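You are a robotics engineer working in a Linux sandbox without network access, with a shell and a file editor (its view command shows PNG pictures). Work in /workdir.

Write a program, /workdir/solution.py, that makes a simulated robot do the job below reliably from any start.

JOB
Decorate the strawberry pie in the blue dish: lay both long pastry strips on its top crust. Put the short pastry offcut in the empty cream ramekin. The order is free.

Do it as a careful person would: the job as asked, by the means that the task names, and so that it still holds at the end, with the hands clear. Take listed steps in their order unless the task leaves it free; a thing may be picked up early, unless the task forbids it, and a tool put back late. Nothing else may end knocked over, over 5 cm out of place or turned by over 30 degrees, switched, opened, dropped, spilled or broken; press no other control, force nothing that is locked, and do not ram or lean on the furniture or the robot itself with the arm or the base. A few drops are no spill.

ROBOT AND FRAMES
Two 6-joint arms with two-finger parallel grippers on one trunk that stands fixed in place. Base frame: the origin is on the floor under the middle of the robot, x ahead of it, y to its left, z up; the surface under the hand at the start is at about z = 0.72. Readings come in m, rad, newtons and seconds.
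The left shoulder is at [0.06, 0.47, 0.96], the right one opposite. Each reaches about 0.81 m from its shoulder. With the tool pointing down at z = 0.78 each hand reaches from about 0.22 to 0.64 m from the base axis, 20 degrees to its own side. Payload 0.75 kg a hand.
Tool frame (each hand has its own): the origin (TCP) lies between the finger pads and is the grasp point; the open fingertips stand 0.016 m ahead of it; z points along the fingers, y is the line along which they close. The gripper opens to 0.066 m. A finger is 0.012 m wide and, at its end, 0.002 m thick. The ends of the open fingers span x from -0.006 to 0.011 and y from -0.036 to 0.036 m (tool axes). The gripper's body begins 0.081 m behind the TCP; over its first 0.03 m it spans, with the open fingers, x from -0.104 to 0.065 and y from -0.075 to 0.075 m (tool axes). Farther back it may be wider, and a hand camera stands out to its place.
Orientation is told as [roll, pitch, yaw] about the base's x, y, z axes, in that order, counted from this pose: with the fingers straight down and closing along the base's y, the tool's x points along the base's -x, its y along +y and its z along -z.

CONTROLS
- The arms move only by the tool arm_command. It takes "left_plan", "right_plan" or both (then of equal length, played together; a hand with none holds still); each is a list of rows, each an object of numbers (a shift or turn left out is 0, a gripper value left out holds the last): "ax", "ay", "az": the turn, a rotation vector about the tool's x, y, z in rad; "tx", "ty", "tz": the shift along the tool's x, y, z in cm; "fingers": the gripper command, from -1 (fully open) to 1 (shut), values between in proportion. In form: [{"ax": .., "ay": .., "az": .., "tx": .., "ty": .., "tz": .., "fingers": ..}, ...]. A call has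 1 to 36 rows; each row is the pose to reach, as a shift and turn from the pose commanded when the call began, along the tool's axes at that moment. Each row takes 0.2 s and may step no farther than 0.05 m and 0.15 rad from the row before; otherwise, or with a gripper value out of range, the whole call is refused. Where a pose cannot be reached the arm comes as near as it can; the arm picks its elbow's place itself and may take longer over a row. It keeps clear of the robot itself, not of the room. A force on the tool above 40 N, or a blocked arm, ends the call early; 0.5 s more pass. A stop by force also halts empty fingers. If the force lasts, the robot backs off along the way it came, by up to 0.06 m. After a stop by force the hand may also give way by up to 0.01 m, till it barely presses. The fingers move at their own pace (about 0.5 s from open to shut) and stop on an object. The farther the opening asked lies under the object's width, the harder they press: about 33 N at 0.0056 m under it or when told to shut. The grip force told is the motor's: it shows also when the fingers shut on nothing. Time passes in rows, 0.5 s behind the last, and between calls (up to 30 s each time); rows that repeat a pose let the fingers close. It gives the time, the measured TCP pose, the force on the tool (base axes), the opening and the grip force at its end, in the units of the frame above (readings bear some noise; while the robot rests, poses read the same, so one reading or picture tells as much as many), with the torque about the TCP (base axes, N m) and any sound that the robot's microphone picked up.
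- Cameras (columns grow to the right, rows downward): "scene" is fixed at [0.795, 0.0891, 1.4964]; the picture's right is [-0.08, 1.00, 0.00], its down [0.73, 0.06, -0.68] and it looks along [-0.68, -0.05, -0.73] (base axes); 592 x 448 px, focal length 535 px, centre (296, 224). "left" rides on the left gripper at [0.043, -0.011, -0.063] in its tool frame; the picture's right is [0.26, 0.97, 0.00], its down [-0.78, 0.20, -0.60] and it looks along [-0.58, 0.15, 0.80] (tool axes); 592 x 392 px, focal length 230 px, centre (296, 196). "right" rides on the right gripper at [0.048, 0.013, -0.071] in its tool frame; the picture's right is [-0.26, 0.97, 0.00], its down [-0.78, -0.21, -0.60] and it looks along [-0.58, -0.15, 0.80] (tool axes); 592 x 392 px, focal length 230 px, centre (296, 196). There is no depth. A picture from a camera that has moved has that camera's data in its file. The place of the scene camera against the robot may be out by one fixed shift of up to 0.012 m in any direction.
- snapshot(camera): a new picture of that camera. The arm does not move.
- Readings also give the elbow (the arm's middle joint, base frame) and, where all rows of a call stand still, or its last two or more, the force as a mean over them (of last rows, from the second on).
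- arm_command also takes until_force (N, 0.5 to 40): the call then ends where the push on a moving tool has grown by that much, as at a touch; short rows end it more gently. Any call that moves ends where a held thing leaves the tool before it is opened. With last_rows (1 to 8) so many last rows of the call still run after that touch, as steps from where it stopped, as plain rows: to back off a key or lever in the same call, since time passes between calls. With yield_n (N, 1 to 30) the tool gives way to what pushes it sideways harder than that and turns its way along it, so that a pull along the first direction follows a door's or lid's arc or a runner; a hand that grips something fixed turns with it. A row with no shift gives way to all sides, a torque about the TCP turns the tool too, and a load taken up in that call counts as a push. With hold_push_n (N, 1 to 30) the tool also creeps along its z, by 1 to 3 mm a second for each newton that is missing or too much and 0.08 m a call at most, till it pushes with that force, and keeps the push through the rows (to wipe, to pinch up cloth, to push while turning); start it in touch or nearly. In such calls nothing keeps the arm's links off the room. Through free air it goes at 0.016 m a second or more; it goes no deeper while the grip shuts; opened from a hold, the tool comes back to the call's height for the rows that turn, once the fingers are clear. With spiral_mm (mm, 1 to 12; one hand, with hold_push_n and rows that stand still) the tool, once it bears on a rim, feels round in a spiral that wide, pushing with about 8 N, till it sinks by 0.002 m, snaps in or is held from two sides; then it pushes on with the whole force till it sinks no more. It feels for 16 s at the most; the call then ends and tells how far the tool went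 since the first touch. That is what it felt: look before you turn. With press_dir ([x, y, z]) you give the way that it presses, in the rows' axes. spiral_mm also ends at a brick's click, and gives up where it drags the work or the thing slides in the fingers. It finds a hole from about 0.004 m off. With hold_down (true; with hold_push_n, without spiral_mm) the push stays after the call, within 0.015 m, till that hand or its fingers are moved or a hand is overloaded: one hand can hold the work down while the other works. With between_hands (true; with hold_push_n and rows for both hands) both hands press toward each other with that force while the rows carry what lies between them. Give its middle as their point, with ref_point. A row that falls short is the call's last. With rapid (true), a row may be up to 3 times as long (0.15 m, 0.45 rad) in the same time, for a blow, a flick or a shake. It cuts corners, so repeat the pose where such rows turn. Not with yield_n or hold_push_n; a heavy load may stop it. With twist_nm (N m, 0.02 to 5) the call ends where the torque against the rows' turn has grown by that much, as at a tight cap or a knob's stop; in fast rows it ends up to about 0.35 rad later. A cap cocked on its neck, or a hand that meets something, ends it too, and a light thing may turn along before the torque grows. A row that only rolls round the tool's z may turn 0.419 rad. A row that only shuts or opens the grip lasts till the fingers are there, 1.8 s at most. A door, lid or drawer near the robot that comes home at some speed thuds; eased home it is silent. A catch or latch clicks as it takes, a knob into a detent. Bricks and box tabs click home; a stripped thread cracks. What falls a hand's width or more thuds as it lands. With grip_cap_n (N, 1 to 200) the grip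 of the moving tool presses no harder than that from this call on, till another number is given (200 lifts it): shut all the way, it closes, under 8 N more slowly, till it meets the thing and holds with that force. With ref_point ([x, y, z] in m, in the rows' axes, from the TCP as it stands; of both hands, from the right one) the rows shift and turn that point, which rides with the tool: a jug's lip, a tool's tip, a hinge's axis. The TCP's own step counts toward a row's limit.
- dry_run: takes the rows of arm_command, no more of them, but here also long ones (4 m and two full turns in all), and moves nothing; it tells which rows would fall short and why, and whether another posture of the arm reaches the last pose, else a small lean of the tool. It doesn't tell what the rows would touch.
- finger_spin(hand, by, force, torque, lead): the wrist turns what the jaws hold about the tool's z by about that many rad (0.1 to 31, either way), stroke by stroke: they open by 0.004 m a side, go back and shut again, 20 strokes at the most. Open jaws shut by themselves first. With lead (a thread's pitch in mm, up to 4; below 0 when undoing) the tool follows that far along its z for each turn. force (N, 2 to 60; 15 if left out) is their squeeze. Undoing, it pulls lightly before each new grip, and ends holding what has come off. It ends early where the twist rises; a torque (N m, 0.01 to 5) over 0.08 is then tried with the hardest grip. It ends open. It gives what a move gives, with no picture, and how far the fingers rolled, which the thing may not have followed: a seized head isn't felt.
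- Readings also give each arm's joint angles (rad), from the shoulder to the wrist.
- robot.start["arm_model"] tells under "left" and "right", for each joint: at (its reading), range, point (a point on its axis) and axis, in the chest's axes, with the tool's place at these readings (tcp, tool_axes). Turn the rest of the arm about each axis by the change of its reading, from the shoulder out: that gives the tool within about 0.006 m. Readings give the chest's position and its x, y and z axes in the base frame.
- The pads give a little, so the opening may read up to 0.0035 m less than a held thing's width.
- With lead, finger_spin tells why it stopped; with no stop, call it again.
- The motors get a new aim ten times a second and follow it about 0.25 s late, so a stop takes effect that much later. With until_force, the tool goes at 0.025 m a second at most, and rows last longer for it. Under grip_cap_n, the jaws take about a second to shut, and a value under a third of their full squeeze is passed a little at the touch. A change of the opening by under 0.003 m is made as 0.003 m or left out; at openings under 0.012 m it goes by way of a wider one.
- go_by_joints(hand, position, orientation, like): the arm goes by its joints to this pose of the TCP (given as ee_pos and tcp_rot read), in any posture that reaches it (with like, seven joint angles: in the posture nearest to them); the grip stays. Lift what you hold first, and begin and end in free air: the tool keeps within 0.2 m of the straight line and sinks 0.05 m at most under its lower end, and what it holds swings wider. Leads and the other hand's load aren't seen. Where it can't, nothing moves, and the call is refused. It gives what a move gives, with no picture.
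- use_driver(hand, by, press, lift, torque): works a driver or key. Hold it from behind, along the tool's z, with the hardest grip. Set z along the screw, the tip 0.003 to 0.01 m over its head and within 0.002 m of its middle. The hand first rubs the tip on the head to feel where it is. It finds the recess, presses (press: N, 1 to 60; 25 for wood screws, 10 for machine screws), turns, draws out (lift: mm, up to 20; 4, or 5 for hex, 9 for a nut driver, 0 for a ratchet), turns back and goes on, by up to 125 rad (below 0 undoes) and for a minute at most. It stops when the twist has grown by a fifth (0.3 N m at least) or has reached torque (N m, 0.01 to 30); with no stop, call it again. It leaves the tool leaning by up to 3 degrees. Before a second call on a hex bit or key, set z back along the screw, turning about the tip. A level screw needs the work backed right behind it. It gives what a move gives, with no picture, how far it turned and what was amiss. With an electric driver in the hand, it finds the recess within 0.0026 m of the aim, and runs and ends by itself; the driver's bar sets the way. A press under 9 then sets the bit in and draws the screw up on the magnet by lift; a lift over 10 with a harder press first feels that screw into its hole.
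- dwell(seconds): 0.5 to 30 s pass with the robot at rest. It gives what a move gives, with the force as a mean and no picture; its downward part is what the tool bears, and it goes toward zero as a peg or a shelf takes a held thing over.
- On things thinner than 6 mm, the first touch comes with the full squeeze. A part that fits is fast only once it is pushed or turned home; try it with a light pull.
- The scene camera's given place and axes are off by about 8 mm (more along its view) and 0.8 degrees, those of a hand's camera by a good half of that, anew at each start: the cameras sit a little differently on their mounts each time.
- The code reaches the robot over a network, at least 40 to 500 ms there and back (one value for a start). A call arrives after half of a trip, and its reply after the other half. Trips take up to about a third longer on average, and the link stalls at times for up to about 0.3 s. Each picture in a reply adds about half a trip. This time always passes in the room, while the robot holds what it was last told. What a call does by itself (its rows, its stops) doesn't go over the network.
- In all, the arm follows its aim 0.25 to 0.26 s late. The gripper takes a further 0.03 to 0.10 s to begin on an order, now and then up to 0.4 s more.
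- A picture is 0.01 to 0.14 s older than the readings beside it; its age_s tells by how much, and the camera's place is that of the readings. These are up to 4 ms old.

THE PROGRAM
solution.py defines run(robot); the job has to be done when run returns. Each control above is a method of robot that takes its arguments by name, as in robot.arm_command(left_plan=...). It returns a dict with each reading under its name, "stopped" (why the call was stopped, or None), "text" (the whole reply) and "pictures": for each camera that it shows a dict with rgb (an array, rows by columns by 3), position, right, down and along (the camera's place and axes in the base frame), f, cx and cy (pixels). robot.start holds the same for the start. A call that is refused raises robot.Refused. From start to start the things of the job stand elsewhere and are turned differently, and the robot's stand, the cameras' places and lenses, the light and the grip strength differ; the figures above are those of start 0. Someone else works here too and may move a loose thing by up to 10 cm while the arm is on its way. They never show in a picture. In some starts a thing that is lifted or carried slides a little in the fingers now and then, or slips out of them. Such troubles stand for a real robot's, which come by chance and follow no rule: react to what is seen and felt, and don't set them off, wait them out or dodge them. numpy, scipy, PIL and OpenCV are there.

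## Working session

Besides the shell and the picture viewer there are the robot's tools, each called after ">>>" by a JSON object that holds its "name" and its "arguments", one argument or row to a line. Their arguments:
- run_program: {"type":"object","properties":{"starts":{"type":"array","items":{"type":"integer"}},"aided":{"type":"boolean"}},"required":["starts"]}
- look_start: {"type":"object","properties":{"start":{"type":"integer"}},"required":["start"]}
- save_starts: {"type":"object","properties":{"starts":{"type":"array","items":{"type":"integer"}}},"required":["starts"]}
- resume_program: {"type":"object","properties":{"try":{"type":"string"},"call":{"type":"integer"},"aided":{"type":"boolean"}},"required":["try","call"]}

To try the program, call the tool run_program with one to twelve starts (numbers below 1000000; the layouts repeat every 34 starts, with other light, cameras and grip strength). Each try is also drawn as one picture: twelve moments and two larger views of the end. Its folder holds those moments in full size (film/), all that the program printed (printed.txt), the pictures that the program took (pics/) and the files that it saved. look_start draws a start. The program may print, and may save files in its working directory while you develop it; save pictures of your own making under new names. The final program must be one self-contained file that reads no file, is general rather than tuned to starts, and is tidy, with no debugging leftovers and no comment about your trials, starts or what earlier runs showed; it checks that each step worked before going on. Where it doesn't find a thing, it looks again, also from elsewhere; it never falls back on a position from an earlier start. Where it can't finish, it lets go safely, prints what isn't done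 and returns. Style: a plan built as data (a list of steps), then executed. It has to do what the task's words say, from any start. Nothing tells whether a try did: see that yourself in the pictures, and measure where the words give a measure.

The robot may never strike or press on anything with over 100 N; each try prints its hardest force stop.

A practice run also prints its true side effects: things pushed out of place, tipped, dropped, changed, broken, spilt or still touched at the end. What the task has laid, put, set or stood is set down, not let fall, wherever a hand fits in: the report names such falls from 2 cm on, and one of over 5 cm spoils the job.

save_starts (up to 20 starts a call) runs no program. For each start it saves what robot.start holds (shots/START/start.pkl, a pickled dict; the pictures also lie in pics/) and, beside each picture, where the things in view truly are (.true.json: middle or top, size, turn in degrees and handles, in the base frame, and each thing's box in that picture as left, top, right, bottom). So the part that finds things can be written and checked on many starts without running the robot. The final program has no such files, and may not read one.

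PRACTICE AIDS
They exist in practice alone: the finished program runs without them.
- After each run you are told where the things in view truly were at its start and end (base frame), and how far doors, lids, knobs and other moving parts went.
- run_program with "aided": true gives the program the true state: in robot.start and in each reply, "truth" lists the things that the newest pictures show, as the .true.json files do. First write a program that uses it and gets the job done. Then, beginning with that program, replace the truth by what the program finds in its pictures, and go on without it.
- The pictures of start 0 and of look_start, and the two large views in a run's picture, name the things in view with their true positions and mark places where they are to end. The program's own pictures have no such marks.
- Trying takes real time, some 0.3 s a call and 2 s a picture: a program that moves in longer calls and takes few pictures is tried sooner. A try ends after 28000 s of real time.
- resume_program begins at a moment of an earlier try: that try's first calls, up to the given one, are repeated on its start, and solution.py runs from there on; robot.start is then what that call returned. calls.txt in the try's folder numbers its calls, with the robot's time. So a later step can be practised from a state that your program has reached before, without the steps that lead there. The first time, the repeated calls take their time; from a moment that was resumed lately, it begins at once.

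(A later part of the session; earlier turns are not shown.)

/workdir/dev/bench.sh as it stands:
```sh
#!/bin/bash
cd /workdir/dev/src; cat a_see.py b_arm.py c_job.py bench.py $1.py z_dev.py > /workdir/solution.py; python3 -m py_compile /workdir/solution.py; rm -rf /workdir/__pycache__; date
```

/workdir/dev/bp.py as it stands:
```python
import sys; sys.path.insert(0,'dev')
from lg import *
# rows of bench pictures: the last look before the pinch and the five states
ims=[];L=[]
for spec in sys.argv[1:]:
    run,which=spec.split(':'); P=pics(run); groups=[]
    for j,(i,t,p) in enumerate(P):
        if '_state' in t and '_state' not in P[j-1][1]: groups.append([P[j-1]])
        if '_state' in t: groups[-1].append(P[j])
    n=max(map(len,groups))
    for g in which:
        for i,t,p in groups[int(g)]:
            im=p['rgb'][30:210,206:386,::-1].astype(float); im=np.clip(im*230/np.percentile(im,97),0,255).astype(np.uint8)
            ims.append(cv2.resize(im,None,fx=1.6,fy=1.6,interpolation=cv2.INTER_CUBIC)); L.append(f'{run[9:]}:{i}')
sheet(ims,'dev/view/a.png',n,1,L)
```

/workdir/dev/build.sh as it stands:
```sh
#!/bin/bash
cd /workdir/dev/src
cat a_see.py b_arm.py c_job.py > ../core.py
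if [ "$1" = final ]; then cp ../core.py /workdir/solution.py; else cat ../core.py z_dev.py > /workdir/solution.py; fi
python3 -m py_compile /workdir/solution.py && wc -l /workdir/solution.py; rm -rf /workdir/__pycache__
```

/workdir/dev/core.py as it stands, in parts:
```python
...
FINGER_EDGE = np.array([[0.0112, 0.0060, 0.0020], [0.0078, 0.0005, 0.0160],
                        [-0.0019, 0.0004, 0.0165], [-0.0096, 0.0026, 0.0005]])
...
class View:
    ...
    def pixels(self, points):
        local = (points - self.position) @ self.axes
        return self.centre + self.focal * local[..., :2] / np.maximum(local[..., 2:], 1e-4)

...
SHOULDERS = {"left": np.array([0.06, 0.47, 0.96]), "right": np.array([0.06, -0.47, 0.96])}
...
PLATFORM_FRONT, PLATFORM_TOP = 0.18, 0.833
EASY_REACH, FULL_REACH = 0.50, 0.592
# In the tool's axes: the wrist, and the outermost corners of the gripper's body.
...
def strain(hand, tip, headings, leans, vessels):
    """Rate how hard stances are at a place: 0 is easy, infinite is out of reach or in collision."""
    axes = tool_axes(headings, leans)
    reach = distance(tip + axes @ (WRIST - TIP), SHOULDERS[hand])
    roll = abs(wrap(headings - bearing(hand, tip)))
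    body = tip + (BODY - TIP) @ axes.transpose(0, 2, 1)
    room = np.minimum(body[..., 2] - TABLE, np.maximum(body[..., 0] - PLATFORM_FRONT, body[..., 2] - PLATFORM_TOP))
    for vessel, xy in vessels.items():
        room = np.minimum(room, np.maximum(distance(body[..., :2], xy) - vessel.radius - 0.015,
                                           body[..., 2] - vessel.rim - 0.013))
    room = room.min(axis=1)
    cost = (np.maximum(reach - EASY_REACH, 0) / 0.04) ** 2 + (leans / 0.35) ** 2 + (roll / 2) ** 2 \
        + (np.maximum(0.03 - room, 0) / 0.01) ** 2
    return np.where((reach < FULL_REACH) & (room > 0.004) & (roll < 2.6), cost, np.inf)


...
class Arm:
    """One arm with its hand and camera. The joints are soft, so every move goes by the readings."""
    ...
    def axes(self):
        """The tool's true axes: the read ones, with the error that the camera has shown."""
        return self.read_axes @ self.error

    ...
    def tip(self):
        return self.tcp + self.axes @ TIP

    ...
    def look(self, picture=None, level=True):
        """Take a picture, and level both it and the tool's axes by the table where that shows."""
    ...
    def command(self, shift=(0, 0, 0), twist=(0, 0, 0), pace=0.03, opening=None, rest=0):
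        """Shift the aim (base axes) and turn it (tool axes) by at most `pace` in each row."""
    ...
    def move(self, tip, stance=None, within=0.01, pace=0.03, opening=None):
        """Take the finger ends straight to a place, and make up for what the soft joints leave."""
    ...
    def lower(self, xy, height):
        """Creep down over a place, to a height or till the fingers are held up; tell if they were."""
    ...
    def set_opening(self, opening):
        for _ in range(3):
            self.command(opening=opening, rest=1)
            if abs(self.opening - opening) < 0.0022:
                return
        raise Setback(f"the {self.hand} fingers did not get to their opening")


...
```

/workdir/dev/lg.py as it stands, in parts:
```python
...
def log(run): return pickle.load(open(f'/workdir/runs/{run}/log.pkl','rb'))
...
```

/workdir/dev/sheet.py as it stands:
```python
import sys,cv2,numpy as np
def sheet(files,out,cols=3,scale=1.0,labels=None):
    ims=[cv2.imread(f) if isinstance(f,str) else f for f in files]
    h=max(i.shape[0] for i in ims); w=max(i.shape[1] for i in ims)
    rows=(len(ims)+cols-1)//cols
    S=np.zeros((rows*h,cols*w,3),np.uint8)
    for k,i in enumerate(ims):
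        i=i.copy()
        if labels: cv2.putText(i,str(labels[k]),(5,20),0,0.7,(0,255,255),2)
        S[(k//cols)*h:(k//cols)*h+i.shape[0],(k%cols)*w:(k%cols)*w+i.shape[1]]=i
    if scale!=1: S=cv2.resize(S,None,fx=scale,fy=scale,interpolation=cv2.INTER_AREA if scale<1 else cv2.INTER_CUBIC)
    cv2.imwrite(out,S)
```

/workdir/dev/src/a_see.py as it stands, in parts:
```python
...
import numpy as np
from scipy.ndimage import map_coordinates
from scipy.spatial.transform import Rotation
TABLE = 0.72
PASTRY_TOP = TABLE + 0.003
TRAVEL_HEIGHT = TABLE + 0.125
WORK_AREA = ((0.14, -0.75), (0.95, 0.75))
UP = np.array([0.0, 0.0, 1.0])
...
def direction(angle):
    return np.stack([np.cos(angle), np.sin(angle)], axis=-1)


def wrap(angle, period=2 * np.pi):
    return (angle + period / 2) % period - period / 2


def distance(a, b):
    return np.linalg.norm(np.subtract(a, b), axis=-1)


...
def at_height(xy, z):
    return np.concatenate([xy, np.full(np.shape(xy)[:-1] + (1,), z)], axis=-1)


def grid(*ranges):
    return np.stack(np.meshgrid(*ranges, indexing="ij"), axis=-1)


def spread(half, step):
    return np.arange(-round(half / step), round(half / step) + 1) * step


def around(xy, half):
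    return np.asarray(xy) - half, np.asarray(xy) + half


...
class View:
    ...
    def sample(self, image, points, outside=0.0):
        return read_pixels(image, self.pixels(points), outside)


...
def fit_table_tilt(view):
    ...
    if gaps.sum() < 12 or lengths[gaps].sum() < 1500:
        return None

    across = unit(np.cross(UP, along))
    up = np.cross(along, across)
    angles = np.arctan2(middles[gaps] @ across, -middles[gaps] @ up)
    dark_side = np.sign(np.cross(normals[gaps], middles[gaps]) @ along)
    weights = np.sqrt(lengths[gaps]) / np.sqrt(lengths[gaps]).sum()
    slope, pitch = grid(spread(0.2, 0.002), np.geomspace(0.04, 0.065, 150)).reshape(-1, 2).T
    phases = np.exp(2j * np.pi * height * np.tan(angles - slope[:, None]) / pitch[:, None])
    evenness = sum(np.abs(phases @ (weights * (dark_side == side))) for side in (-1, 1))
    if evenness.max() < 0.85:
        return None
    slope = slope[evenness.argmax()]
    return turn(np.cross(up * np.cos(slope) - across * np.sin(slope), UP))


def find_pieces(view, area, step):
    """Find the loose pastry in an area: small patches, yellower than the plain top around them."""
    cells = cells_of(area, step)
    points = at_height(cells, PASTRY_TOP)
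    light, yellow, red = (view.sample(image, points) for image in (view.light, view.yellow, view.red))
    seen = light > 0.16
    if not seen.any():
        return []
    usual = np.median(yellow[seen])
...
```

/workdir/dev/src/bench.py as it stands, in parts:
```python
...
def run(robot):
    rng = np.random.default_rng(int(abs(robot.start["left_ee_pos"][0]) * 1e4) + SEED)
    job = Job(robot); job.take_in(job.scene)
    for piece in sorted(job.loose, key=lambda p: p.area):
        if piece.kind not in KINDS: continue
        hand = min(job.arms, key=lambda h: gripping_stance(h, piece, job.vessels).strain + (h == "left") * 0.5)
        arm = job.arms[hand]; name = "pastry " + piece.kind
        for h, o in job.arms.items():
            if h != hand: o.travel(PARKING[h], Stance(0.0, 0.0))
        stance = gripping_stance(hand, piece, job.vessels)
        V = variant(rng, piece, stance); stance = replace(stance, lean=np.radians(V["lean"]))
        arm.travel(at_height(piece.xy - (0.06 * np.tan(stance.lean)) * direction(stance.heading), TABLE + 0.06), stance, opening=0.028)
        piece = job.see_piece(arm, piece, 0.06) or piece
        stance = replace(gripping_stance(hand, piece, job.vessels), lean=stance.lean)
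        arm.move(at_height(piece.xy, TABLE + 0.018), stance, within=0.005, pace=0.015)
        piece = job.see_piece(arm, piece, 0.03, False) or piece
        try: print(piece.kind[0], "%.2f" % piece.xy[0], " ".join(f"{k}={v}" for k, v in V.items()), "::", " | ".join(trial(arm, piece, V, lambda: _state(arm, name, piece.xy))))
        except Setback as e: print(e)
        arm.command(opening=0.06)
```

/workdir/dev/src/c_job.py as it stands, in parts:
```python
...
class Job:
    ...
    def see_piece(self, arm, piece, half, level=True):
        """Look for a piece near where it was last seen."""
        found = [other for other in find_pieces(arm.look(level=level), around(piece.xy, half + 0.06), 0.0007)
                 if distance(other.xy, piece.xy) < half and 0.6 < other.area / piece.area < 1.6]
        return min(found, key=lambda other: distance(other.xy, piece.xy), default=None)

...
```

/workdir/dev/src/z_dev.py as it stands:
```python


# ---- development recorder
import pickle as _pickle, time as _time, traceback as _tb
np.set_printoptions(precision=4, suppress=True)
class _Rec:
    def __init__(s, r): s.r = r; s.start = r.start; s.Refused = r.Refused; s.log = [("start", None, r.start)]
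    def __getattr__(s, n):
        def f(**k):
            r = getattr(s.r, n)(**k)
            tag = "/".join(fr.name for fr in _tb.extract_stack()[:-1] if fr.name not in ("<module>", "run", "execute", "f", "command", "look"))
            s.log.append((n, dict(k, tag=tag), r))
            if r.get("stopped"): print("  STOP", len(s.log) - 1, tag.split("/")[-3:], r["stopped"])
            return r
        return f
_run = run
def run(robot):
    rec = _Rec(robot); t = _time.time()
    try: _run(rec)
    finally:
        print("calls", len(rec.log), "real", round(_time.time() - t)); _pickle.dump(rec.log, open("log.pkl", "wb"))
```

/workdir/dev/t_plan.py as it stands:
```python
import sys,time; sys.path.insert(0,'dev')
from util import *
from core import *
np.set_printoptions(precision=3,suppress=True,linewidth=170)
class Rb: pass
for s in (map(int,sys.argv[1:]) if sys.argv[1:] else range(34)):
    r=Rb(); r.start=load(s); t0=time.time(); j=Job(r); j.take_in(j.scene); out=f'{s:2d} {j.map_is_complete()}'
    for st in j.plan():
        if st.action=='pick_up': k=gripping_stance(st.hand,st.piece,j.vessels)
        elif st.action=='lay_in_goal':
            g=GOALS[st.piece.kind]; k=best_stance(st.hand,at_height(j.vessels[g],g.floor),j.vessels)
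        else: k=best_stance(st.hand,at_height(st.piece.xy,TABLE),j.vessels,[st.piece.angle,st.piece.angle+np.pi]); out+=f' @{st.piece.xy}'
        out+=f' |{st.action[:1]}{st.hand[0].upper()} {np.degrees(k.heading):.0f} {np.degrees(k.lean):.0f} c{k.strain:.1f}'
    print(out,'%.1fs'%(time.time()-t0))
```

View /workdir/dev/view/a.png

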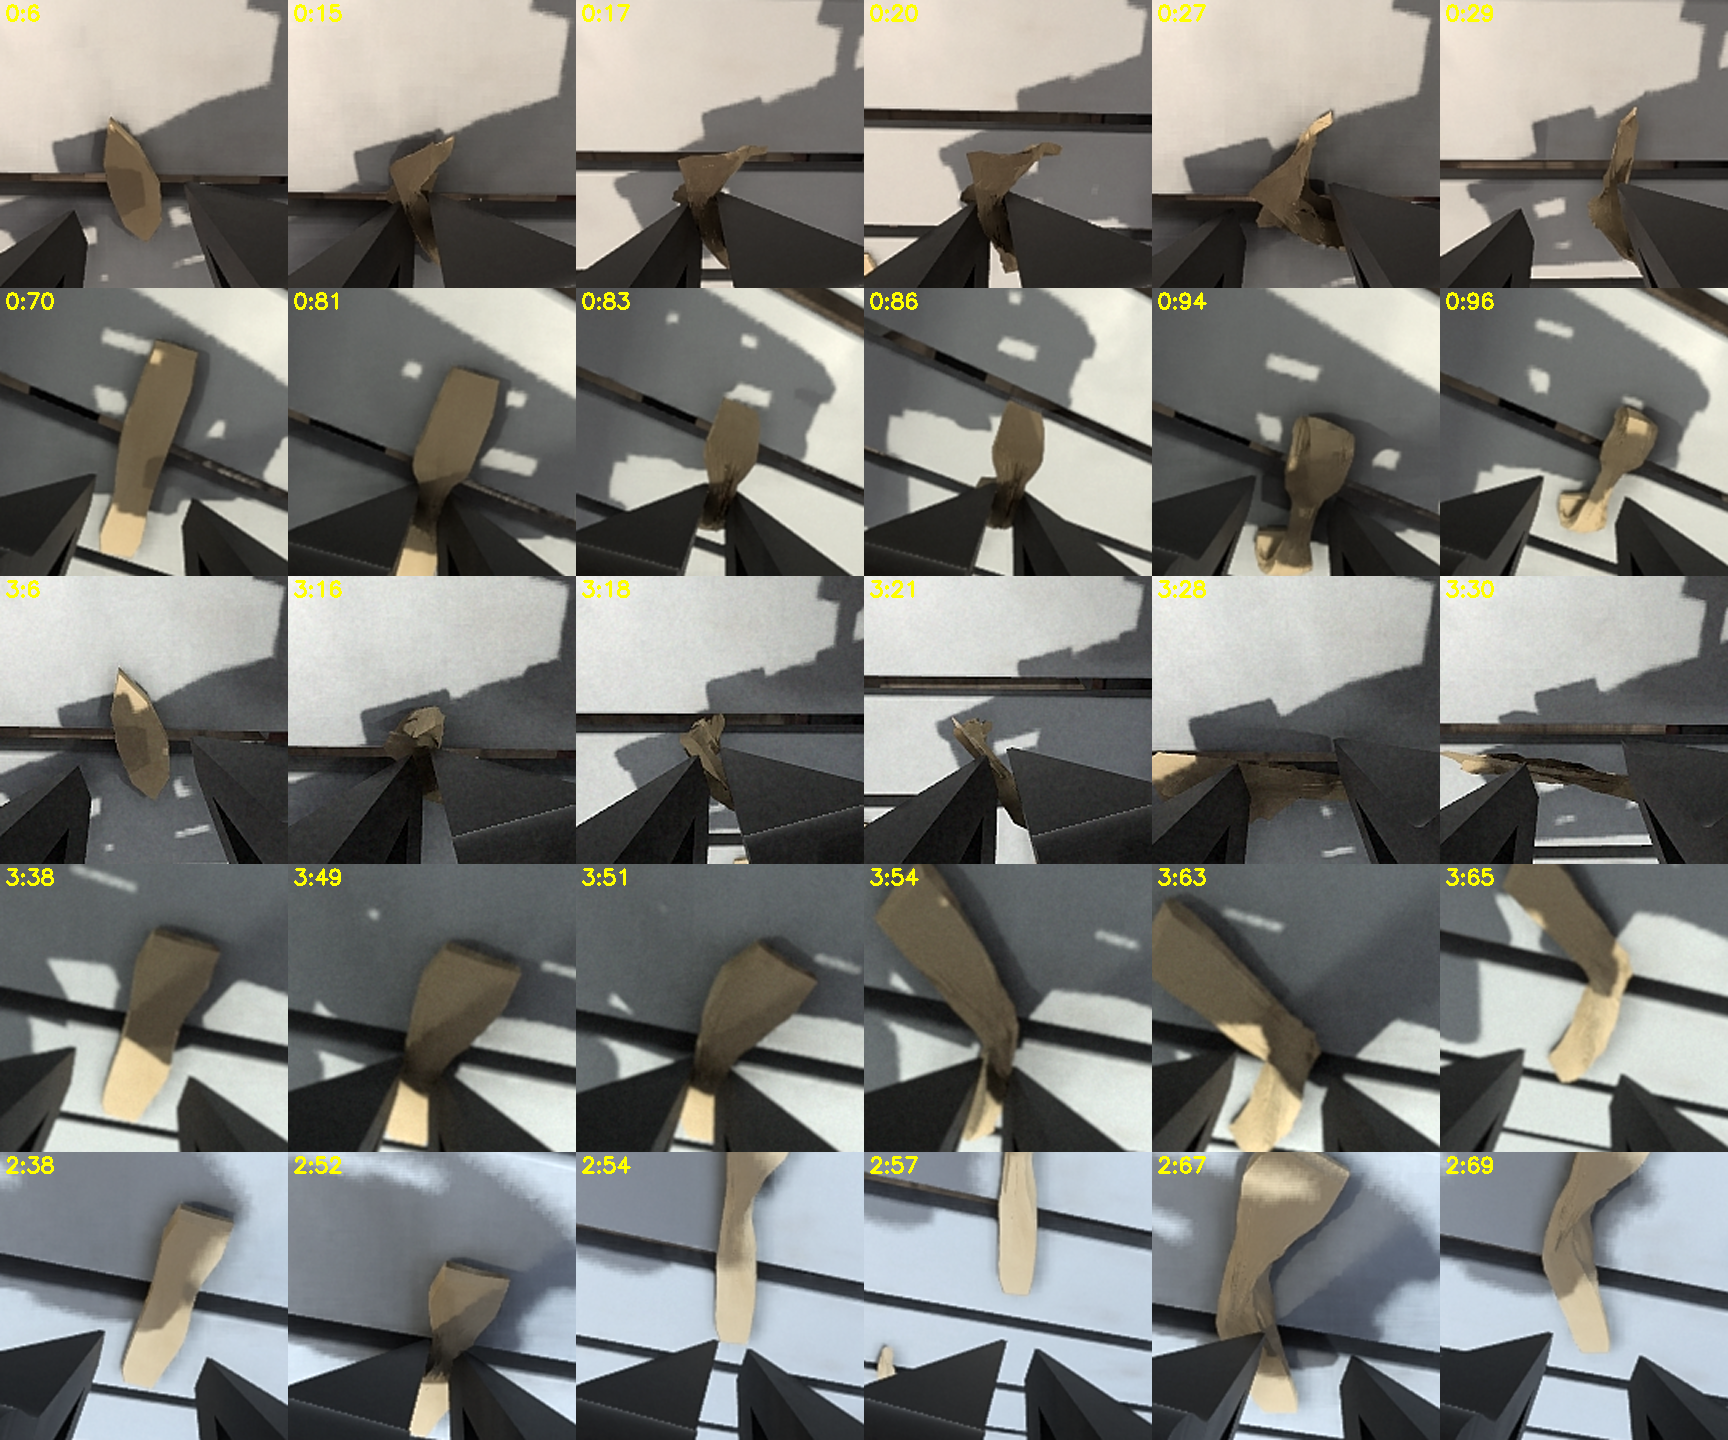

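```bash
cd /workdir && python3 - <<'E'
p='dev/src/a_see.py'; s=open(p).read()
s=s.replace("from scipy.ndimage import map_coordinates","from scipy.ndimage import grey_closing, map_coordinates")
s=s.replace('''def find_pieces(''','''def room_from_gaps(view, places):
    """Tell how far each of some neighbouring places lies from the nearest gap between slats."""
    middle, steps = places.mean(axis=0), spread(0.05, 0.001)
    ways = direction(np.radians(np.arange(0, 180, 2)))
    frames = np.stack([ways, ways[:, ::-1] * [-1, 1]], axis=1)
    points = middle + grid(steps, spread(0.04, 0.004)) @ frames[:, None]
    profiles = np.median(np.log(view.sample(view.light, at_height(points, TABLE)) + 0.05), axis=2)
    depths = grey_closing(profiles, (1, 13)) - profiles
    best = (depths ** 2).sum(axis=1).argmax()
    gaps = steps[depths[best] > max(0.2, 0.4 * depths[best].max())]
    return abs(((places - middle) @ ways[best])[:, None] - gaps).min(axis=1, initial=0.05)


def find_pieces(''')
open(p,'w').write(s)
p='dev/src/b_arm.py'; s=open(p).read()
s=s.replace("EASY_REACH, FULL_REACH = 0.50, 0.592","EASY_REACH, FULL_REACH = 0.53, 0.592")
s=s.replace("(np.maximum(reach - EASY_REACH, 0) / 0.04) ** 2 + (leans / 0.35) ** 2","(np.maximum(reach - EASY_REACH, 0) / 0.03) ** 2 + (leans / 0.2) ** 2")
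open(p,'w').write(s)
E
cat > dev/t_gap.py <<'E'
import sys; sys.path.insert(0,'dev')
from lg import *
import importlib.util
from core import *
class Play:
    def __init__(s,G): s.start=G[0][2]
for run in sys.argv[1:]:
    G=log(run); arms={h:Arm(Play(G),h) for h in SHOULDERS}
    for i,(n,k,r) in enumerate(G):
        if n=='arm_command':
            for a in arms.values(): a.reading=r
        elif n=='snapshot' and 'see_piece' in k['tag']:
            a=arms[k['camera']]; v=a.look(r['pictures'][k['camera']],level=a.tip[2]>0.75)
            P=find_pieces(v,around(a.tip[:2],0.12),0.0007)
            if not P: print(i,'none'); continue
            p=min(P,key=lambda p:distance(p.xy,a.tip[:2])); o=spread(0.024,0.002); ang=p.angle if np.sin(p.angle)>0 else p.angle+np.pi
            print(run[4:],i,'z%.0f'%(a.tip[2]*1000-720),p.xy,' '.join('%2.0f'%x for x in room_from_gaps(v,p.xy+o[:,None]*direction(ang))*1000))
E
dev/build.sh; python3 dev/t_gap.py 008_start0 008_start2 007_start13 007_start8; python3 dev/t_plan.py 0 1 4 6 8 10 13 25
```

```text
726 /workdir/solution.py
start0 4 z65 [ 0.3758 -0.0627] 21 19 17 15 13 12 10  8  6  4  2  0  0  0  0  2  4  6  8 10 11 13 15 17 19
start0 6 z18 [ 0.3763 -0.0628] 28 26 24 23 21 19 17 16 14 12 10  9  7  5  4  2  0  2  3  5  7  9 10 12 14
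start0 35 z61 [0.4507 0.0346] 20 22 24 22 20 18 16 14 12 10  8  6  4  2  0  0  0  0  2  4  6  8 10 12 14
start0 37 z17 [0.4512 0.0345]  5  7  9 11 13 15 16 14 12 10  8  6  4  2  0  0  0  0  2  4  6  8 10 12 14
start0 67 z60 [0.3524 0.0354] 18 20 22 24 23 21 19 17 15 13 11  9  7  5  3  1  0  0  1  3  5  7  9 11 13
start0 70 z17 [0.3521 0.0354] 16 18 20 21 23 23 21 19 17 15 13 11  9  7  5  3  1  1  3  5  7  9 10 12 14
start2 4 z63 [ 0.3774 -0.0695] 22 20 18 16 15 13 11  9  7  5  4  2  0  0  0  0  1  3  5  7  9 10 12 14 16
start2 6 z18 [ 0.3778 -0.0695] 50 50 50 50 50 50 50 50 50 50 50 48 46 44 42 41 39 37 35 34 32 30 28 26 25
start2 36 z62 [0.4375 0.0315] 50 50 50 50 50 50 50 50 50 50 50 48 46 44 42 40 39 37 35 33 31 29 27 25 24
start2 38 z18 [0.4405 0.0322] 50 50 50 50 50 50 50 50 50 50 50 50 50 48 46 44 42 40 38 36 34 32 30 28 26
start2 75 z60 [0.3479 0.0258] 18 20 22 23 21 19 17 15 13 11  9  7  5  3  1  0  0  0  1  3  5  7  9 11 13
start2 77 z18 [0.3452 0.0269]  0  2  4  6  8 10 12 14 14 12 10  8  6  4  2  0  0  0  2  4  6  8 10 12 14
start13 6 z116 [0.5969 0.1159] 45 46 46 46 46 46 47 47 47 47 48 48 48 48 48 49 49 49 49 50 50 50 50 50 50
start13 9 z40 [0.6041 0.1096]  3  2  0  0  0  0  0  0  2  4  6  8 10 12 14 16 18 20 22 24 26 28 30 32 33
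start13 11 z19 [0.6728 0.0782] 21 19 17 15 13 11  9  7  6  4  2  0  0  0  0  2  4  5  7  9 11 13 15 17 19
53 none
start13 61 z113 [0.6533 0.1996] 22 24 24 22 20 18 16 14 12 10  8  6  4  2  0  0  0  0  2  4  6  8 10 12 14
start13 63 z37 [0.6533 0.1988] 21 23 25 23 21 19 17 15 13 11  9  7  5  3  1  0  0  0  2  4  6  8 10 12 14
start13 65 z18 [0.6519 0.198 ] 32 30 28 26 24 22 20 18 16 14 12 10  8  6  4  2  0  0  2  4  6  8 10 12 14
start13 98 z113 [0.581  0.1277] 18 20 22 24 22 20 18 16 14 12 10  8  6  4  2  0  0  0  1  3  5  7  9 11 13
start13 100 z41 [0.5818 0.1271] 18 20 22 24 22 20 18 16 14 12 10  8  6  4  2  0  0  0  0  2  4  6  8 10 12
start13 102 z19 [0.5813 0.126 ] 50 50 50 50 50 50 50 50 50 50 50 48 46 44 42 40 38 36 34 32 30 28 26 24 22
start13 141 z113 [0.638  0.2907]  1  2  3  4  5  6  7  7  8  9 10 11 12 13 14 15 16 17 17 18 19 20 21 22 23
start8 6 z110 [ 0.2905 -0.3836]  4  4  3  1  0  0  0  1  2  3  4  6  7  8 10 11 12 13 15 16 17 18 20 21 22
start8 8 z39 [ 0.2888 -0.3869] 24 26 28 30 31 33 35 37 39 41 42 44 46 47 45 44 42 40 38 36 34 33 31 29 27
start8 10 z18 [ 0.2881 -0.3875] 24 26 28 29 31 33 35 37 39 40 42 44 46 47 45 43 42 40 38 36 34 32 31 29 27
start8 46 z110 [ 0.3316 -0.2996] 22 24 25 23 21 19 17 15 13 11  9  7  5  3  1  0  0  0  2  4  6  8 10 12 14
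start8 48 z40 [ 0.3386 -0.2942] 21 23 25 23 21 19 17 15 13 11  9  7  5  3  1  0  0  0  1  3  5  7  9 11 13
start8 50 z15 [ 0.3381 -0.2943] 18 20 22 24 25 23 21 19 17 15 13 11  9  7  5  3  1  1  3  5  7  9 11 13 15
start8 86 z108 [ 0.404  -0.3705] 28 26 24 22 20 18 16 14 12 10  8  6  4  2  0  0  0  0  2  4  6  8 10 12 14
start8 88 z43 [ 0.4105 -0.3653] 28 26 24 22 20 18 16 14 12 10  8  6  4  2  0  0  0  0  2  4  6  8 10 12 14
start8 90 z15 [ 0.4096 -0.3651] 50 50 50 50 50 50 50 50 50 50 49 47 46 45 43 42 40 39 37 36 34 33 31 30 28
 0 True |pR 110 0 c0.3 |lR 0 -12 c1.3 |pL -93 9 c1.8 |lL -30 0 c0.0 |pL -81 0 c0.0 |lL -30 0 c0.0 1.2s
 1 True |pR 112 0 c0.3 |lR 30 0 c0.0 |pL -94 15 c3.5 |lL -30 0 c0.0 |pL -81 3 c0.2 |lL -30 0 c0.0 1.2s
 4 True |pL -29 45 c21.1 @[0.394 0.06 ] |lL -120 0 c0.4 |pR 60 18 c3.7 |lR 30 24 c7.2 |pL -49 24 c7.0 |lL -20 0 c0.0 |pL -37 18 c3.9 |lL -20 0 c0.0 1.4s
 6 True |pL -28 42 c17.5 @[0.418 0.051] |lL -120 3 c0.9 |pR 60 18 c4.2 |lR 30 33 c11.5 |pL -49 21 c6.3 |lL -20 0 c0.0 |pL -37 15 c3.2 |lL -20 0 c0.0 1.4s
 8 True |pR 67 -3 c0.4 |lR 0 -18 c3.5 |pR 54 0 c0.0 |lR 40 18 c4.2 |pR 41 0 c0.0 |lR 40 18 c4.2 1.2s
10 True |pL -37 42 c17.9 |lL -20 0 c0.0 1.1s
13 True |pL -28 36 c14.0 @[0.388 0.051] |lL -120 0 c0.4 |pR 60 15 c2.9 |lR 30 21 c5.9 |pL -49 18 c4.8 |lL -20 0 c0.0 |pL -37 15 c2.4 |lL -20 0 c0.0 1.4s
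25 True |pR 103 15 c5.6 |lR 50 0 c0.0 |pL -94 0 c0.3 |lL -10 0 c0.0 |pL -80 0 c0.1 |lL -10 0 c0.0 1.2s
```

```bash
cd /workdir && python3 - <<'E'
p='dev/src/a_see.py'; s=open(p).read()
a=s.index("def room_from_gaps"); b=s.index("def find_pieces")
s=s[:a]+'''def room_from_gaps(view, places):
    """Tell how far each of some neighbouring places lies from the middle of a gap between slats."""
    middle, steps = places.mean(axis=0), spread(0.1, 0.001)
    ways = direction(np.radians(np.arange(0, 180, 1.5)))
    frames = np.stack([ways, ways[:, ::-1] * [-1, 1]], axis=1)
    points = middle + grid(steps, spread(0.08, 0.008)) @ frames[:, None]
    shade = np.log(view.sample(view.light, at_height(points, TABLE)) + 0.05)
    depths = np.minimum(grey_closing(shade, (1, 13, 1)) - shade, 0.7).mean(axis=2)
    best = depths.var(axis=1).argmax()
    pitches = np.linspace(*SLAT_PITCHES, 100)
    waves = np.exp(2j * np.pi * steps / pitches[:, None]) @ np.maximum(depths[best] - np.median(depths[best]), 0) ** 2
    pitch, wave = pitches[abs(waves).argmax()], waves[abs(waves).argmax()]
    return abs(wrap((places - middle) @ ways[best] - np.angle(wave) / (2 * np.pi) * pitch, pitch))


'''+s[b:]
s=s.replace("np.geomspace(0.04, 0.065, 150)","np.geomspace(*SLAT_PITCHES, 150)")
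s=s.replace("TRAVEL_HEIGHT =","SLAT_PITCHES = (0.04, 0.065)\nTRAVEL_HEIGHT =")
open(p,'w').write(s)
p='dev/t_gap.py'; s=open(p).read()
s=s.replace("""' '.join('%2.0f'%x for x in room_from_gaps(v,p.xy+o[:,None]*direction(ang))*1000))""","""p.kind,'gap at %.0f'%(o[room_from_gaps(v,p.xy+o[:,None]*direction(ang)).argmin()]*1000))""").replace("spread(0.024,0.002)","spread(0.024,0.0005)")
open(p,'w').write(s)
E
dev/build.sh; python3 dev/t_gap.py 008_start0 008_start1 008_start2 008_start3 007_start0 007_start1 007_start13 007_start8 | awk '{printf "%s %s %s %s %s; ", $1,$2,$3,$(NF-3),$NF; if(NR%6==0) print ""}'
```

```text
729 /workdir/solution.py
start0 4 z65 offcut 1; start0 6 z18 offcut 1; start0 35 z61 strip 7; start0 37 z17 strip 7; start0 67 z60 strip 8; start0 70 z17 strip 8; 
start1 4 z64 offcut 1; start1 6 z17 offcut 1; start1 38 z61 strip 8; start1 40 z18 strip 8; start1 71 z60 strip 8; start1 73 z17 strip 8; 
start2 4 z63 offcut 0; start2 6 z18 offcut 1; start2 36 z62 strip 7; start2 38 z18 strip 7; start2 75 z60 strip 8; start2 77 z18 strip 8; 
start3 4 z62 offcut 0; start3 6 z17 offcut 0; start3 36 z64 strip 8; start3 38 z15 strip 8; start3 71 z63 strip 10; start3 73 z17 strip 9; 
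start0 6 z112 offcut 1; start0 9 z36 offcut 1; start0 11 z17 offcut 1; start0 48 z109 strip 7; start0 50 z41 strip 7; start0 52 z18 strip 7; 
start0 89 z115 strip 8; awk: cmd. line:1: (FILENAME=- FNR=32) fatal: attempt to access field -1
```

```bash
cd /workdir && python3 dev/t_gap.py 007_start1 007_start13 007_start8 | grep -v none | awk '{printf "%s %s %s %s %s; ", $1,$2,$3,$(NF-3),$NF; if(NR%6==0) print ""}'
python3 - <<'E'
p='/workdir/dev/src/bench.py'; s=open(p).read()
s=s.replace('''        piece = job.see_piece(arm, piece, 0.06) or piece
''','''        piece = job.see_piece(arm, piece, 0.06) or piece
        offs = spread(0.016, 0.001); room = room_from_gaps(job.view, piece.xy + offs[:, None] * direction(stance.heading))
        V["gap"] = round(offs[room.argmin()] * 1000)
''')
s=s.replace('''        arm.move(at_height(piece.xy, TABLE + 0.018), stance''','''        V["o"] = V["o"](V["gap"])
        arm.move(at_height(piece.xy + V["o"] / 1000 * direction(stance.heading), TABLE + 0.018), stance''')
open(p,'w').write(s)
p='/workdir/dev/src/c_job.py'; s=open(p).read()
s=s.replace('''        found = [other for other in find_pieces(arm.look(level=level), around''','''        self.view = arm.look(level=level)
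        found = [other for other in find_pieces(self.view, around''')
open(p,'w').write(s)
E
cat > dev/src/v2.py <<'E'

SEED = 2; KINDS = ("strip", "offcut")
def variant(rng, piece, stance):
    if piece.kind == "strip": return dict(lean=round(np.degrees(stance.lean)), w=7.0, o=lambda g: g + 13 if g < 0 else g - 13)
    side = int(rng.choice([-1, 1]))
    return dict(lean=round(np.degrees(stance.lean)), w=6.0, o=lambda g: g + 9 * side)
def trial(arm, piece, V, state):
    out = []; ahead = direction(arm.stance.heading); spot = piece.xy + (V["o"] / 1000 + 0.005 * np.sin(arm.stance.lean)) * ahead
    arm.lower(spot, TABLE - 0.01); arm.command(-0.002 * UP); z0 = arm.tip[2]
    arm.command(0.008 * UP)
    arm.set_opening(V["w"] / 1000); out.append("z0 %.1f d%.1f w%.1f " % (z0 * 1000 - 720, (arm.tip[:2] - spot) @ ahead * 1000, arm.opening * 1000) + state())
    arm.move(at_height(spot, TABLE + 0.06), within=0.02, pace=0.01); out.append("up%.0f " % (arm.tip[2] * 1000 - 720) + state())
    side = 0.1 * direction(arm.stance.heading + np.pi / 2) * np.sign(direction(arm.stance.heading + np.pi / 2)[0] * -1)
    arm.command(np.r_[side, 0], pace=0.02, rest=2); arm.command(np.r_[-side, 0], pace=0.02, rest=2); out.append("w%.1f " % (arm.opening * 1000) + state())
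    if piece.kind == "strip":
        arm.move(at_height(spot - np.sign(V["o"]) * 0.03 * ahead, TABLE + 0.042), within=0.006, pace=0.01)
        arm.command(at_height(spot, TABLE + 0.01) - arm.tip, pace=0.005)
    else:
        arm.move(at_height(spot, TABLE + 0.02), within=0.006, pace=0.01)
    arm.lower(arm.tip[:2], z0 + 0.004)
    arm.set_opening(0.024); out.append("open " + state())
    arm.command(0.06 * UP, pace=0.01); out.append("up%.0f " % (arm.tip[2] * 1000 - 720) + state())
    return out
E
dev/bench.sh v2
```

```text
start1 5 z116 offcut 1; start1 8 z36 offcut 1; start1 10 z21 offcut 1; start1 59 z110 strip 8; start1 61 z40 strip 8; start1 63 z18 strip 8; 
start1 97 z114 strip 8; start1 99 z41 strip 8; start1 102 z15 strip 8; start13 6 z116 offcut -24; start13 9 z40 offcut -17; start13 11 z19 offcut 0; 
start13 61 z113 strip 7; start13 63 z37 strip 8; start13 65 z18 strip 8; start13 98 z113 strip 8; start13 100 z41 strip 9; start13 102 z19 strip 9; 
start13 141 z113 strip -24; start8 6 z110 offcut 2; start8 8 z39 offcut 1; start8 10 z18 offcut 1; start8 46 z110 strip 7; start8 48 z40 strip 8; 
start8 50 z15 strip 8; start8 86 z108 strip 7; start8 88 z43 strip 7; start8 90 z15 strip 8; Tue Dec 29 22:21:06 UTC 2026
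```

>>> {"name": "run_program", "arguments": {
  "starts": [0,1,2,3],
  "aided": true
}}

```text
start 0: the program ran to its end; ended at 127 s after 107 calls; force stops 0; side effects: none; picture: runs/009_start0/film.png
truly, at the start (base frame, m): pastry offcut middle [0.379, -0.07, 0.722]; ramekin middle [0.255, -0.263, 0.743], turned -52.0 degrees; pastry strip middle [0.349, 0.028, 0.722]; strawberry pie middle [0.372, 0.337, 0.753]; pastry strip middle [0.449, 0.035, 0.722]; pie dish middle [0.372, 0.334, 0.751], turned 0.0 degrees; baking sheet middle [0.39, 0.33, 0.729], turned 0.0 degrees
truly, at the end (base frame, m): pastry offcut middle [0.382, -0.066, 0.722]; ramekin middle [0.255, -0.263, 0.743], turned -52.0 degrees; pastry strip middle [0.356, 0.021, 0.725]; strawberry pie middle [0.372, 0.337, 0.753]; pastry strip middle [0.451, 0.039, 0.723]; baking sheet middle [0.39, 0.33, 0.729], turned 0.0 degrees; pie dish middle [0.372, 0.334, 0.751], turned 0.0 degrees
o 0.38 lean=0 w=6.0 o=10 gap=1 :: z0 2.3 d-0.0 w6.1 z2 t6 L34 | up58 z56 t61 L34 | w6.3 z75 t81 L35 | open z2 t5 L36 | up42 z2 t5 L35
s 0.45 lean=9 w=7.0 o=6 gap=-7 :: z0 0.9 d0.7 w6.9 z2 t6 L68 | up61 z51 t69 L49 | w6.3 z73 t97 L45 | open z3 t8 L61 | up35 z3 t8 L61
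s 0.35 lean=0 w=7.0 o=5 gap=-8 :: z0 0.4 d-0.9 w6.9 z2 t6 L73 | up60 z51 t68 L39 | w6.9 z73 t91 L37 | open z5 t13 L57 | up39 z5 t13 L57
calls 108 real 436

start 1: the program ran to its end; ended at 143 s after 104 calls; force stops 0; side effects: none; picture: runs/009_start1/film.png
truly, at the start (base frame, m): pastry offcut middle [0.379, -0.07, 0.722]; ramekin middle [0.327, -0.271, 0.743], turned -156.0 degrees; pastry strip middle [0.349, 0.028, 0.722]; strawberry pie middle [0.372, 0.337, 0.753]; pastry strip middle [0.449, 0.035, 0.722]; pie dish middle [0.372, 0.334, 0.751], turned 0.0 degrees; baking sheet middle [0.39, 0.33, 0.729], turned 0.0 degrees
truly, at the end (base frame, m): pastry offcut middle [0.225, -0.377, 0.721]; ramekin middle [0.327, -0.271, 0.743], turned -156.0 degrees; pastry strip middle [0.346, 0.068, 0.727]; strawberry pie middle [0.372, 0.337, 0.753]; pastry strip middle [0.477, 0.026, 0.724]; pie dish middle [0.372, 0.334, 0.751], turned 0.0 degrees; baking sheet middle [0.39, 0.33, 0.729], turned 0.0 degrees
o 0.38 lean=0 w=6.0 o=-8 gap=1 :: z0 2.7 d-1.8 w6.3 z2 t6 L33 | up59 z53 t62 L39 | w5.9 z72 t82 L42 | open z2 t9 L44 | up43 z20 t46 L52
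s 0.45 lean=15 w=7.0 o=6 gap=-7 :: z0 2.5 d0.9 w7.3 z2 t6 L68 | up62 z49 t68 L47 | w6.9 z64 t88 L47 | open z4 t12 L51 | up42 z22 t44 L51
s 0.35 lean=3 w=7.0 o=4 gap=-9 :: z0 0.7 d0.2 w6.9 z2 t6 L74 | up42 z27 t47 L34 | w6.9 z42 t63 L26 | open z7 t20 L43 | up41 z7 t20 L43
calls 105 real 459

start 2: the program ran to its end; ended at 144 s after 103 calls; force stops 0; side effects: none; picture: runs/009_start2/film.png
truly, at the start (base frame, m): pastry offcut middle [0.379, -0.07, 0.722]; ramekin middle [0.354, -0.291, 0.743], turned -179.0 degrees; pastry strip middle [0.349, 0.028, 0.722]; strawberry pie middle [0.372, 0.337, 0.753]; pastry strip middle [0.449, 0.035, 0.722]; pie dish middle [0.372, 0.334, 0.751], turned 0.0 degrees; baking sheet middle [0.39, 0.33, 0.729], turned 0.0 degrees
truly, at the end (base frame, m): pastry offcut middle [0.357, -0.08, 0.725]; ramekin middle [0.354, -0.291, 0.743], turned -179.0 degrees; pastry strip middle [0.351, 0.035, 0.725]; strawberry pie middle [0.372, 0.337, 0.753]; pastry strip middle [0.476, 0.032, 0.724]; pie dish middle [0.372, 0.334, 0.751], turned 0.0 degrees; baking sheet middle [0.39, 0.33, 0.729], turned 0.0 degrees; dough ball middle [0.555, -0.668, 0.753]
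o 0.38 lean=0 w=6.0 o=-8 gap=1 :: z0 2.5 d0.5 w5.8 z2 t5 L32 | up42 z37 t44 L31 | w6.5 z53 t64 L31 | open z4 t11 L29 | up46 z5 t16 L29
s 0.45 lean=12 w=7.0 o=6 gap=-7 :: z0 -2.4 d0.1 w7.1 z2 t6 L66 | up59 z52 t68 L47 | w6.5 z75 t93 L43 | open z3 t10 L45 | up33 z16 t36 L41
s 0.35 lean=3 w=7.0 o=5 gap=-8 :: z0 -0.6 d-0.9 w6.8 z2 t8 L75 | up60 z49 t69 L33 | w6.8 z70 t90 L32 | open z5 t15 L54 | up41 z5 t15 L54
calls 104 real 473

start 3: the program ran to its end; ended at 127 s after 99 calls; force stops 0; side effects: none; picture: runs/009_start3/film.png
truly, at the start (base frame, m): pastry offcut middle [0.379, -0.07, 0.722]; ramekin middle [0.28, -0.134, 0.743], turned 69.0 degrees; pastry strip middle [0.349, 0.028, 0.722]; strawberry pie middle [0.372, 0.337, 0.753]; pastry strip middle [0.449, 0.035, 0.722]; pie dish middle [0.372, 0.334, 0.751], turned 0.0 degrees; baking sheet middle [0.39, 0.33, 0.729], turned 0.0 degrees
truly, at the end (base frame, m): pastry offcut middle [0.255, -0.064, 0.723]; ramekin middle [0.272, -0.141, 0.743], turned 77.0 degrees; pastry strip middle [0.353, 0.035, 0.724]; strawberry pie middle [0.372, 0.337, 0.753]; pastry strip middle [0.451, 0.042, 0.724]; pie dish middle [0.372, 0.334, 0.751], turned 0.0 degrees; baking sheet middle [0.39, 0.33, 0.729], turned 0.0 degrees
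o 0.38 lean=0 w=6.0 o=9 gap=0 :: z0 1.6 d0.6 w5.0 z2 t6 L33 | up41 z37 t41 L35 | w5.4 z3 t5 L43 | open z3 t5 L43 | up42 z3 t5 L43
s 0.45 lean=12 w=7.0 o=6 gap=-7 :: z0 1.7 d0.8 w6.5 z2 t6 L67 | up61 z49 t69 L50 | w6.1 z67 t94 L48 | open z4 t11 L54 | up40 z4 t11 L54
s 0.35 lean=3 w=7.0 o=5 gap=-8 :: z0 0.5 d0.2 w6.8 z2 t7 L75 | up59 z47 t66 L39 | w6.5 z65 t84 L35 | open z4 t13 L55 | up41 z4 t13 L55
calls 100 real 424
```

```bash
cd /workdir && sed -i "s/im=p\['rgb'\]\[30:210,206:386,::-1\]/im=p['rgb'][60:200,226:366,::-1]/; s/fx=1.6,fy=1.6/fx=2.1,fy=2.1/" dev/bp.py && python3 dev/bp.py 009_start1:01 009_start2:01 009_start3:0
```

```text
(no output)
```

View /workdir/dev/view/a.png

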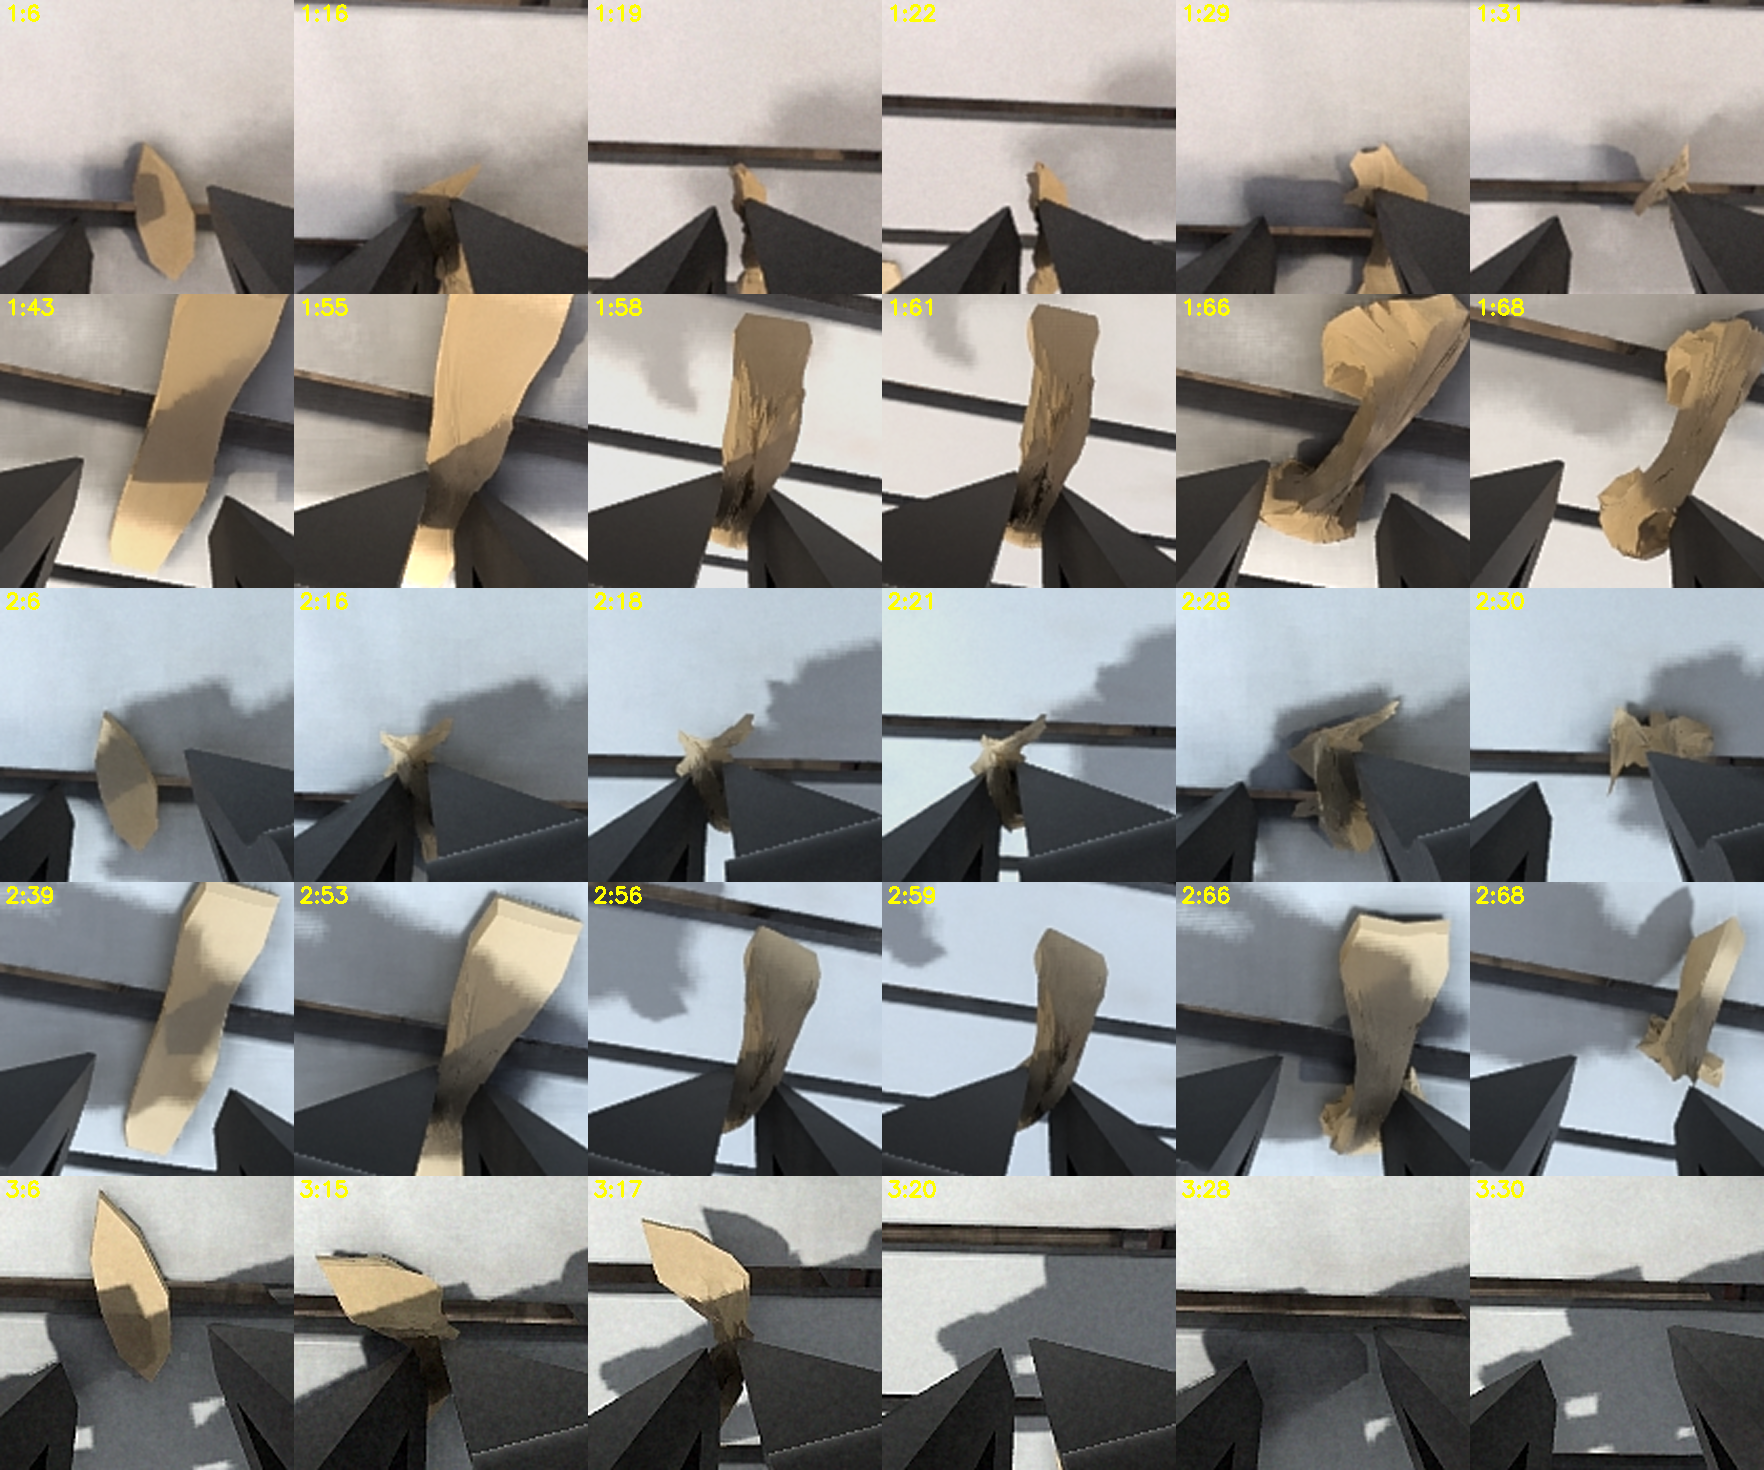

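```bash
cd /workdir && cat > dev/t_ctr.py <<'E'
import sys; sys.path.insert(0,'dev')
from lg import *
from core import *
class Play:
    def __init__(s,G): s.start=G[0][2]
ims=[];L=[]
def draw(a,p,lab):
    v=a.look(p,level=False); im=v.rgb[70:210,226:366,::-1].astype(float); im=np.clip(im*230/np.percentile(im,97),0,255).astype(np.uint8)
    im=cv2.resize(im,None,fx=2,fy=2,interpolation=cv2.INTER_CUBIC); f=lambda P:np.round(((v.pixels(P)-[226,70]+.5)*2-.5)*8).astype(np.int32)
    for s in(-1,1): cv2.polylines(im,[f(a.tcp+((FINGER_EDGE+[0,a.opening/2,0])*[1,s,1])@a.axes.T)],False,(0,255,0),1,cv2.LINE_AA,3)
    h=direction(np.arctan2(-a.axes[1,0],-a.axes[0,0])); cv2.polylines(im,[f(a.tip+np.array([np.r_[h*t,0.002] for t in(-0.02,0.02)]))],False,(0,0,255),1,cv2.LINE_AA,3)
    ims.append(im);L.append(lab)
for run in sys.argv[1:]:
    G=log(run); arms={h:Arm(Play(G),h) for h in SHOULDERS}
    for i,(n,k,r) in enumerate(G):
        if n=='arm_command':
            for a in arms.values(): a.reading=r
        elif n=='snapshot' and k['camera']!='scene':
            a=arms[k['camera']]; p=r['pictures'][k['camera']]
            if i+2<len(G) and 'set_opening' in G[i+1][1]['tag'] and a.opening>0.015 and a.tip[2]<0.73: t0=a.tip; draw(a,p,f'{run[9:]}:{i}')
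            elif 'set_opening' in G[i-1][1].get('tag','') and a.opening<0.01: draw(a,p,'%.1f'%((a.tip-t0)@a.axes[:,1]*1000))
            elif a.tip[2]>0.75: a.look(p)
sheet(ims,'dev/view/a.png',6,1,L)
E
python3 dev/t_ctr.py 007_start0 007_start1 007_start8 007_start13
```

```text
(no output)
```

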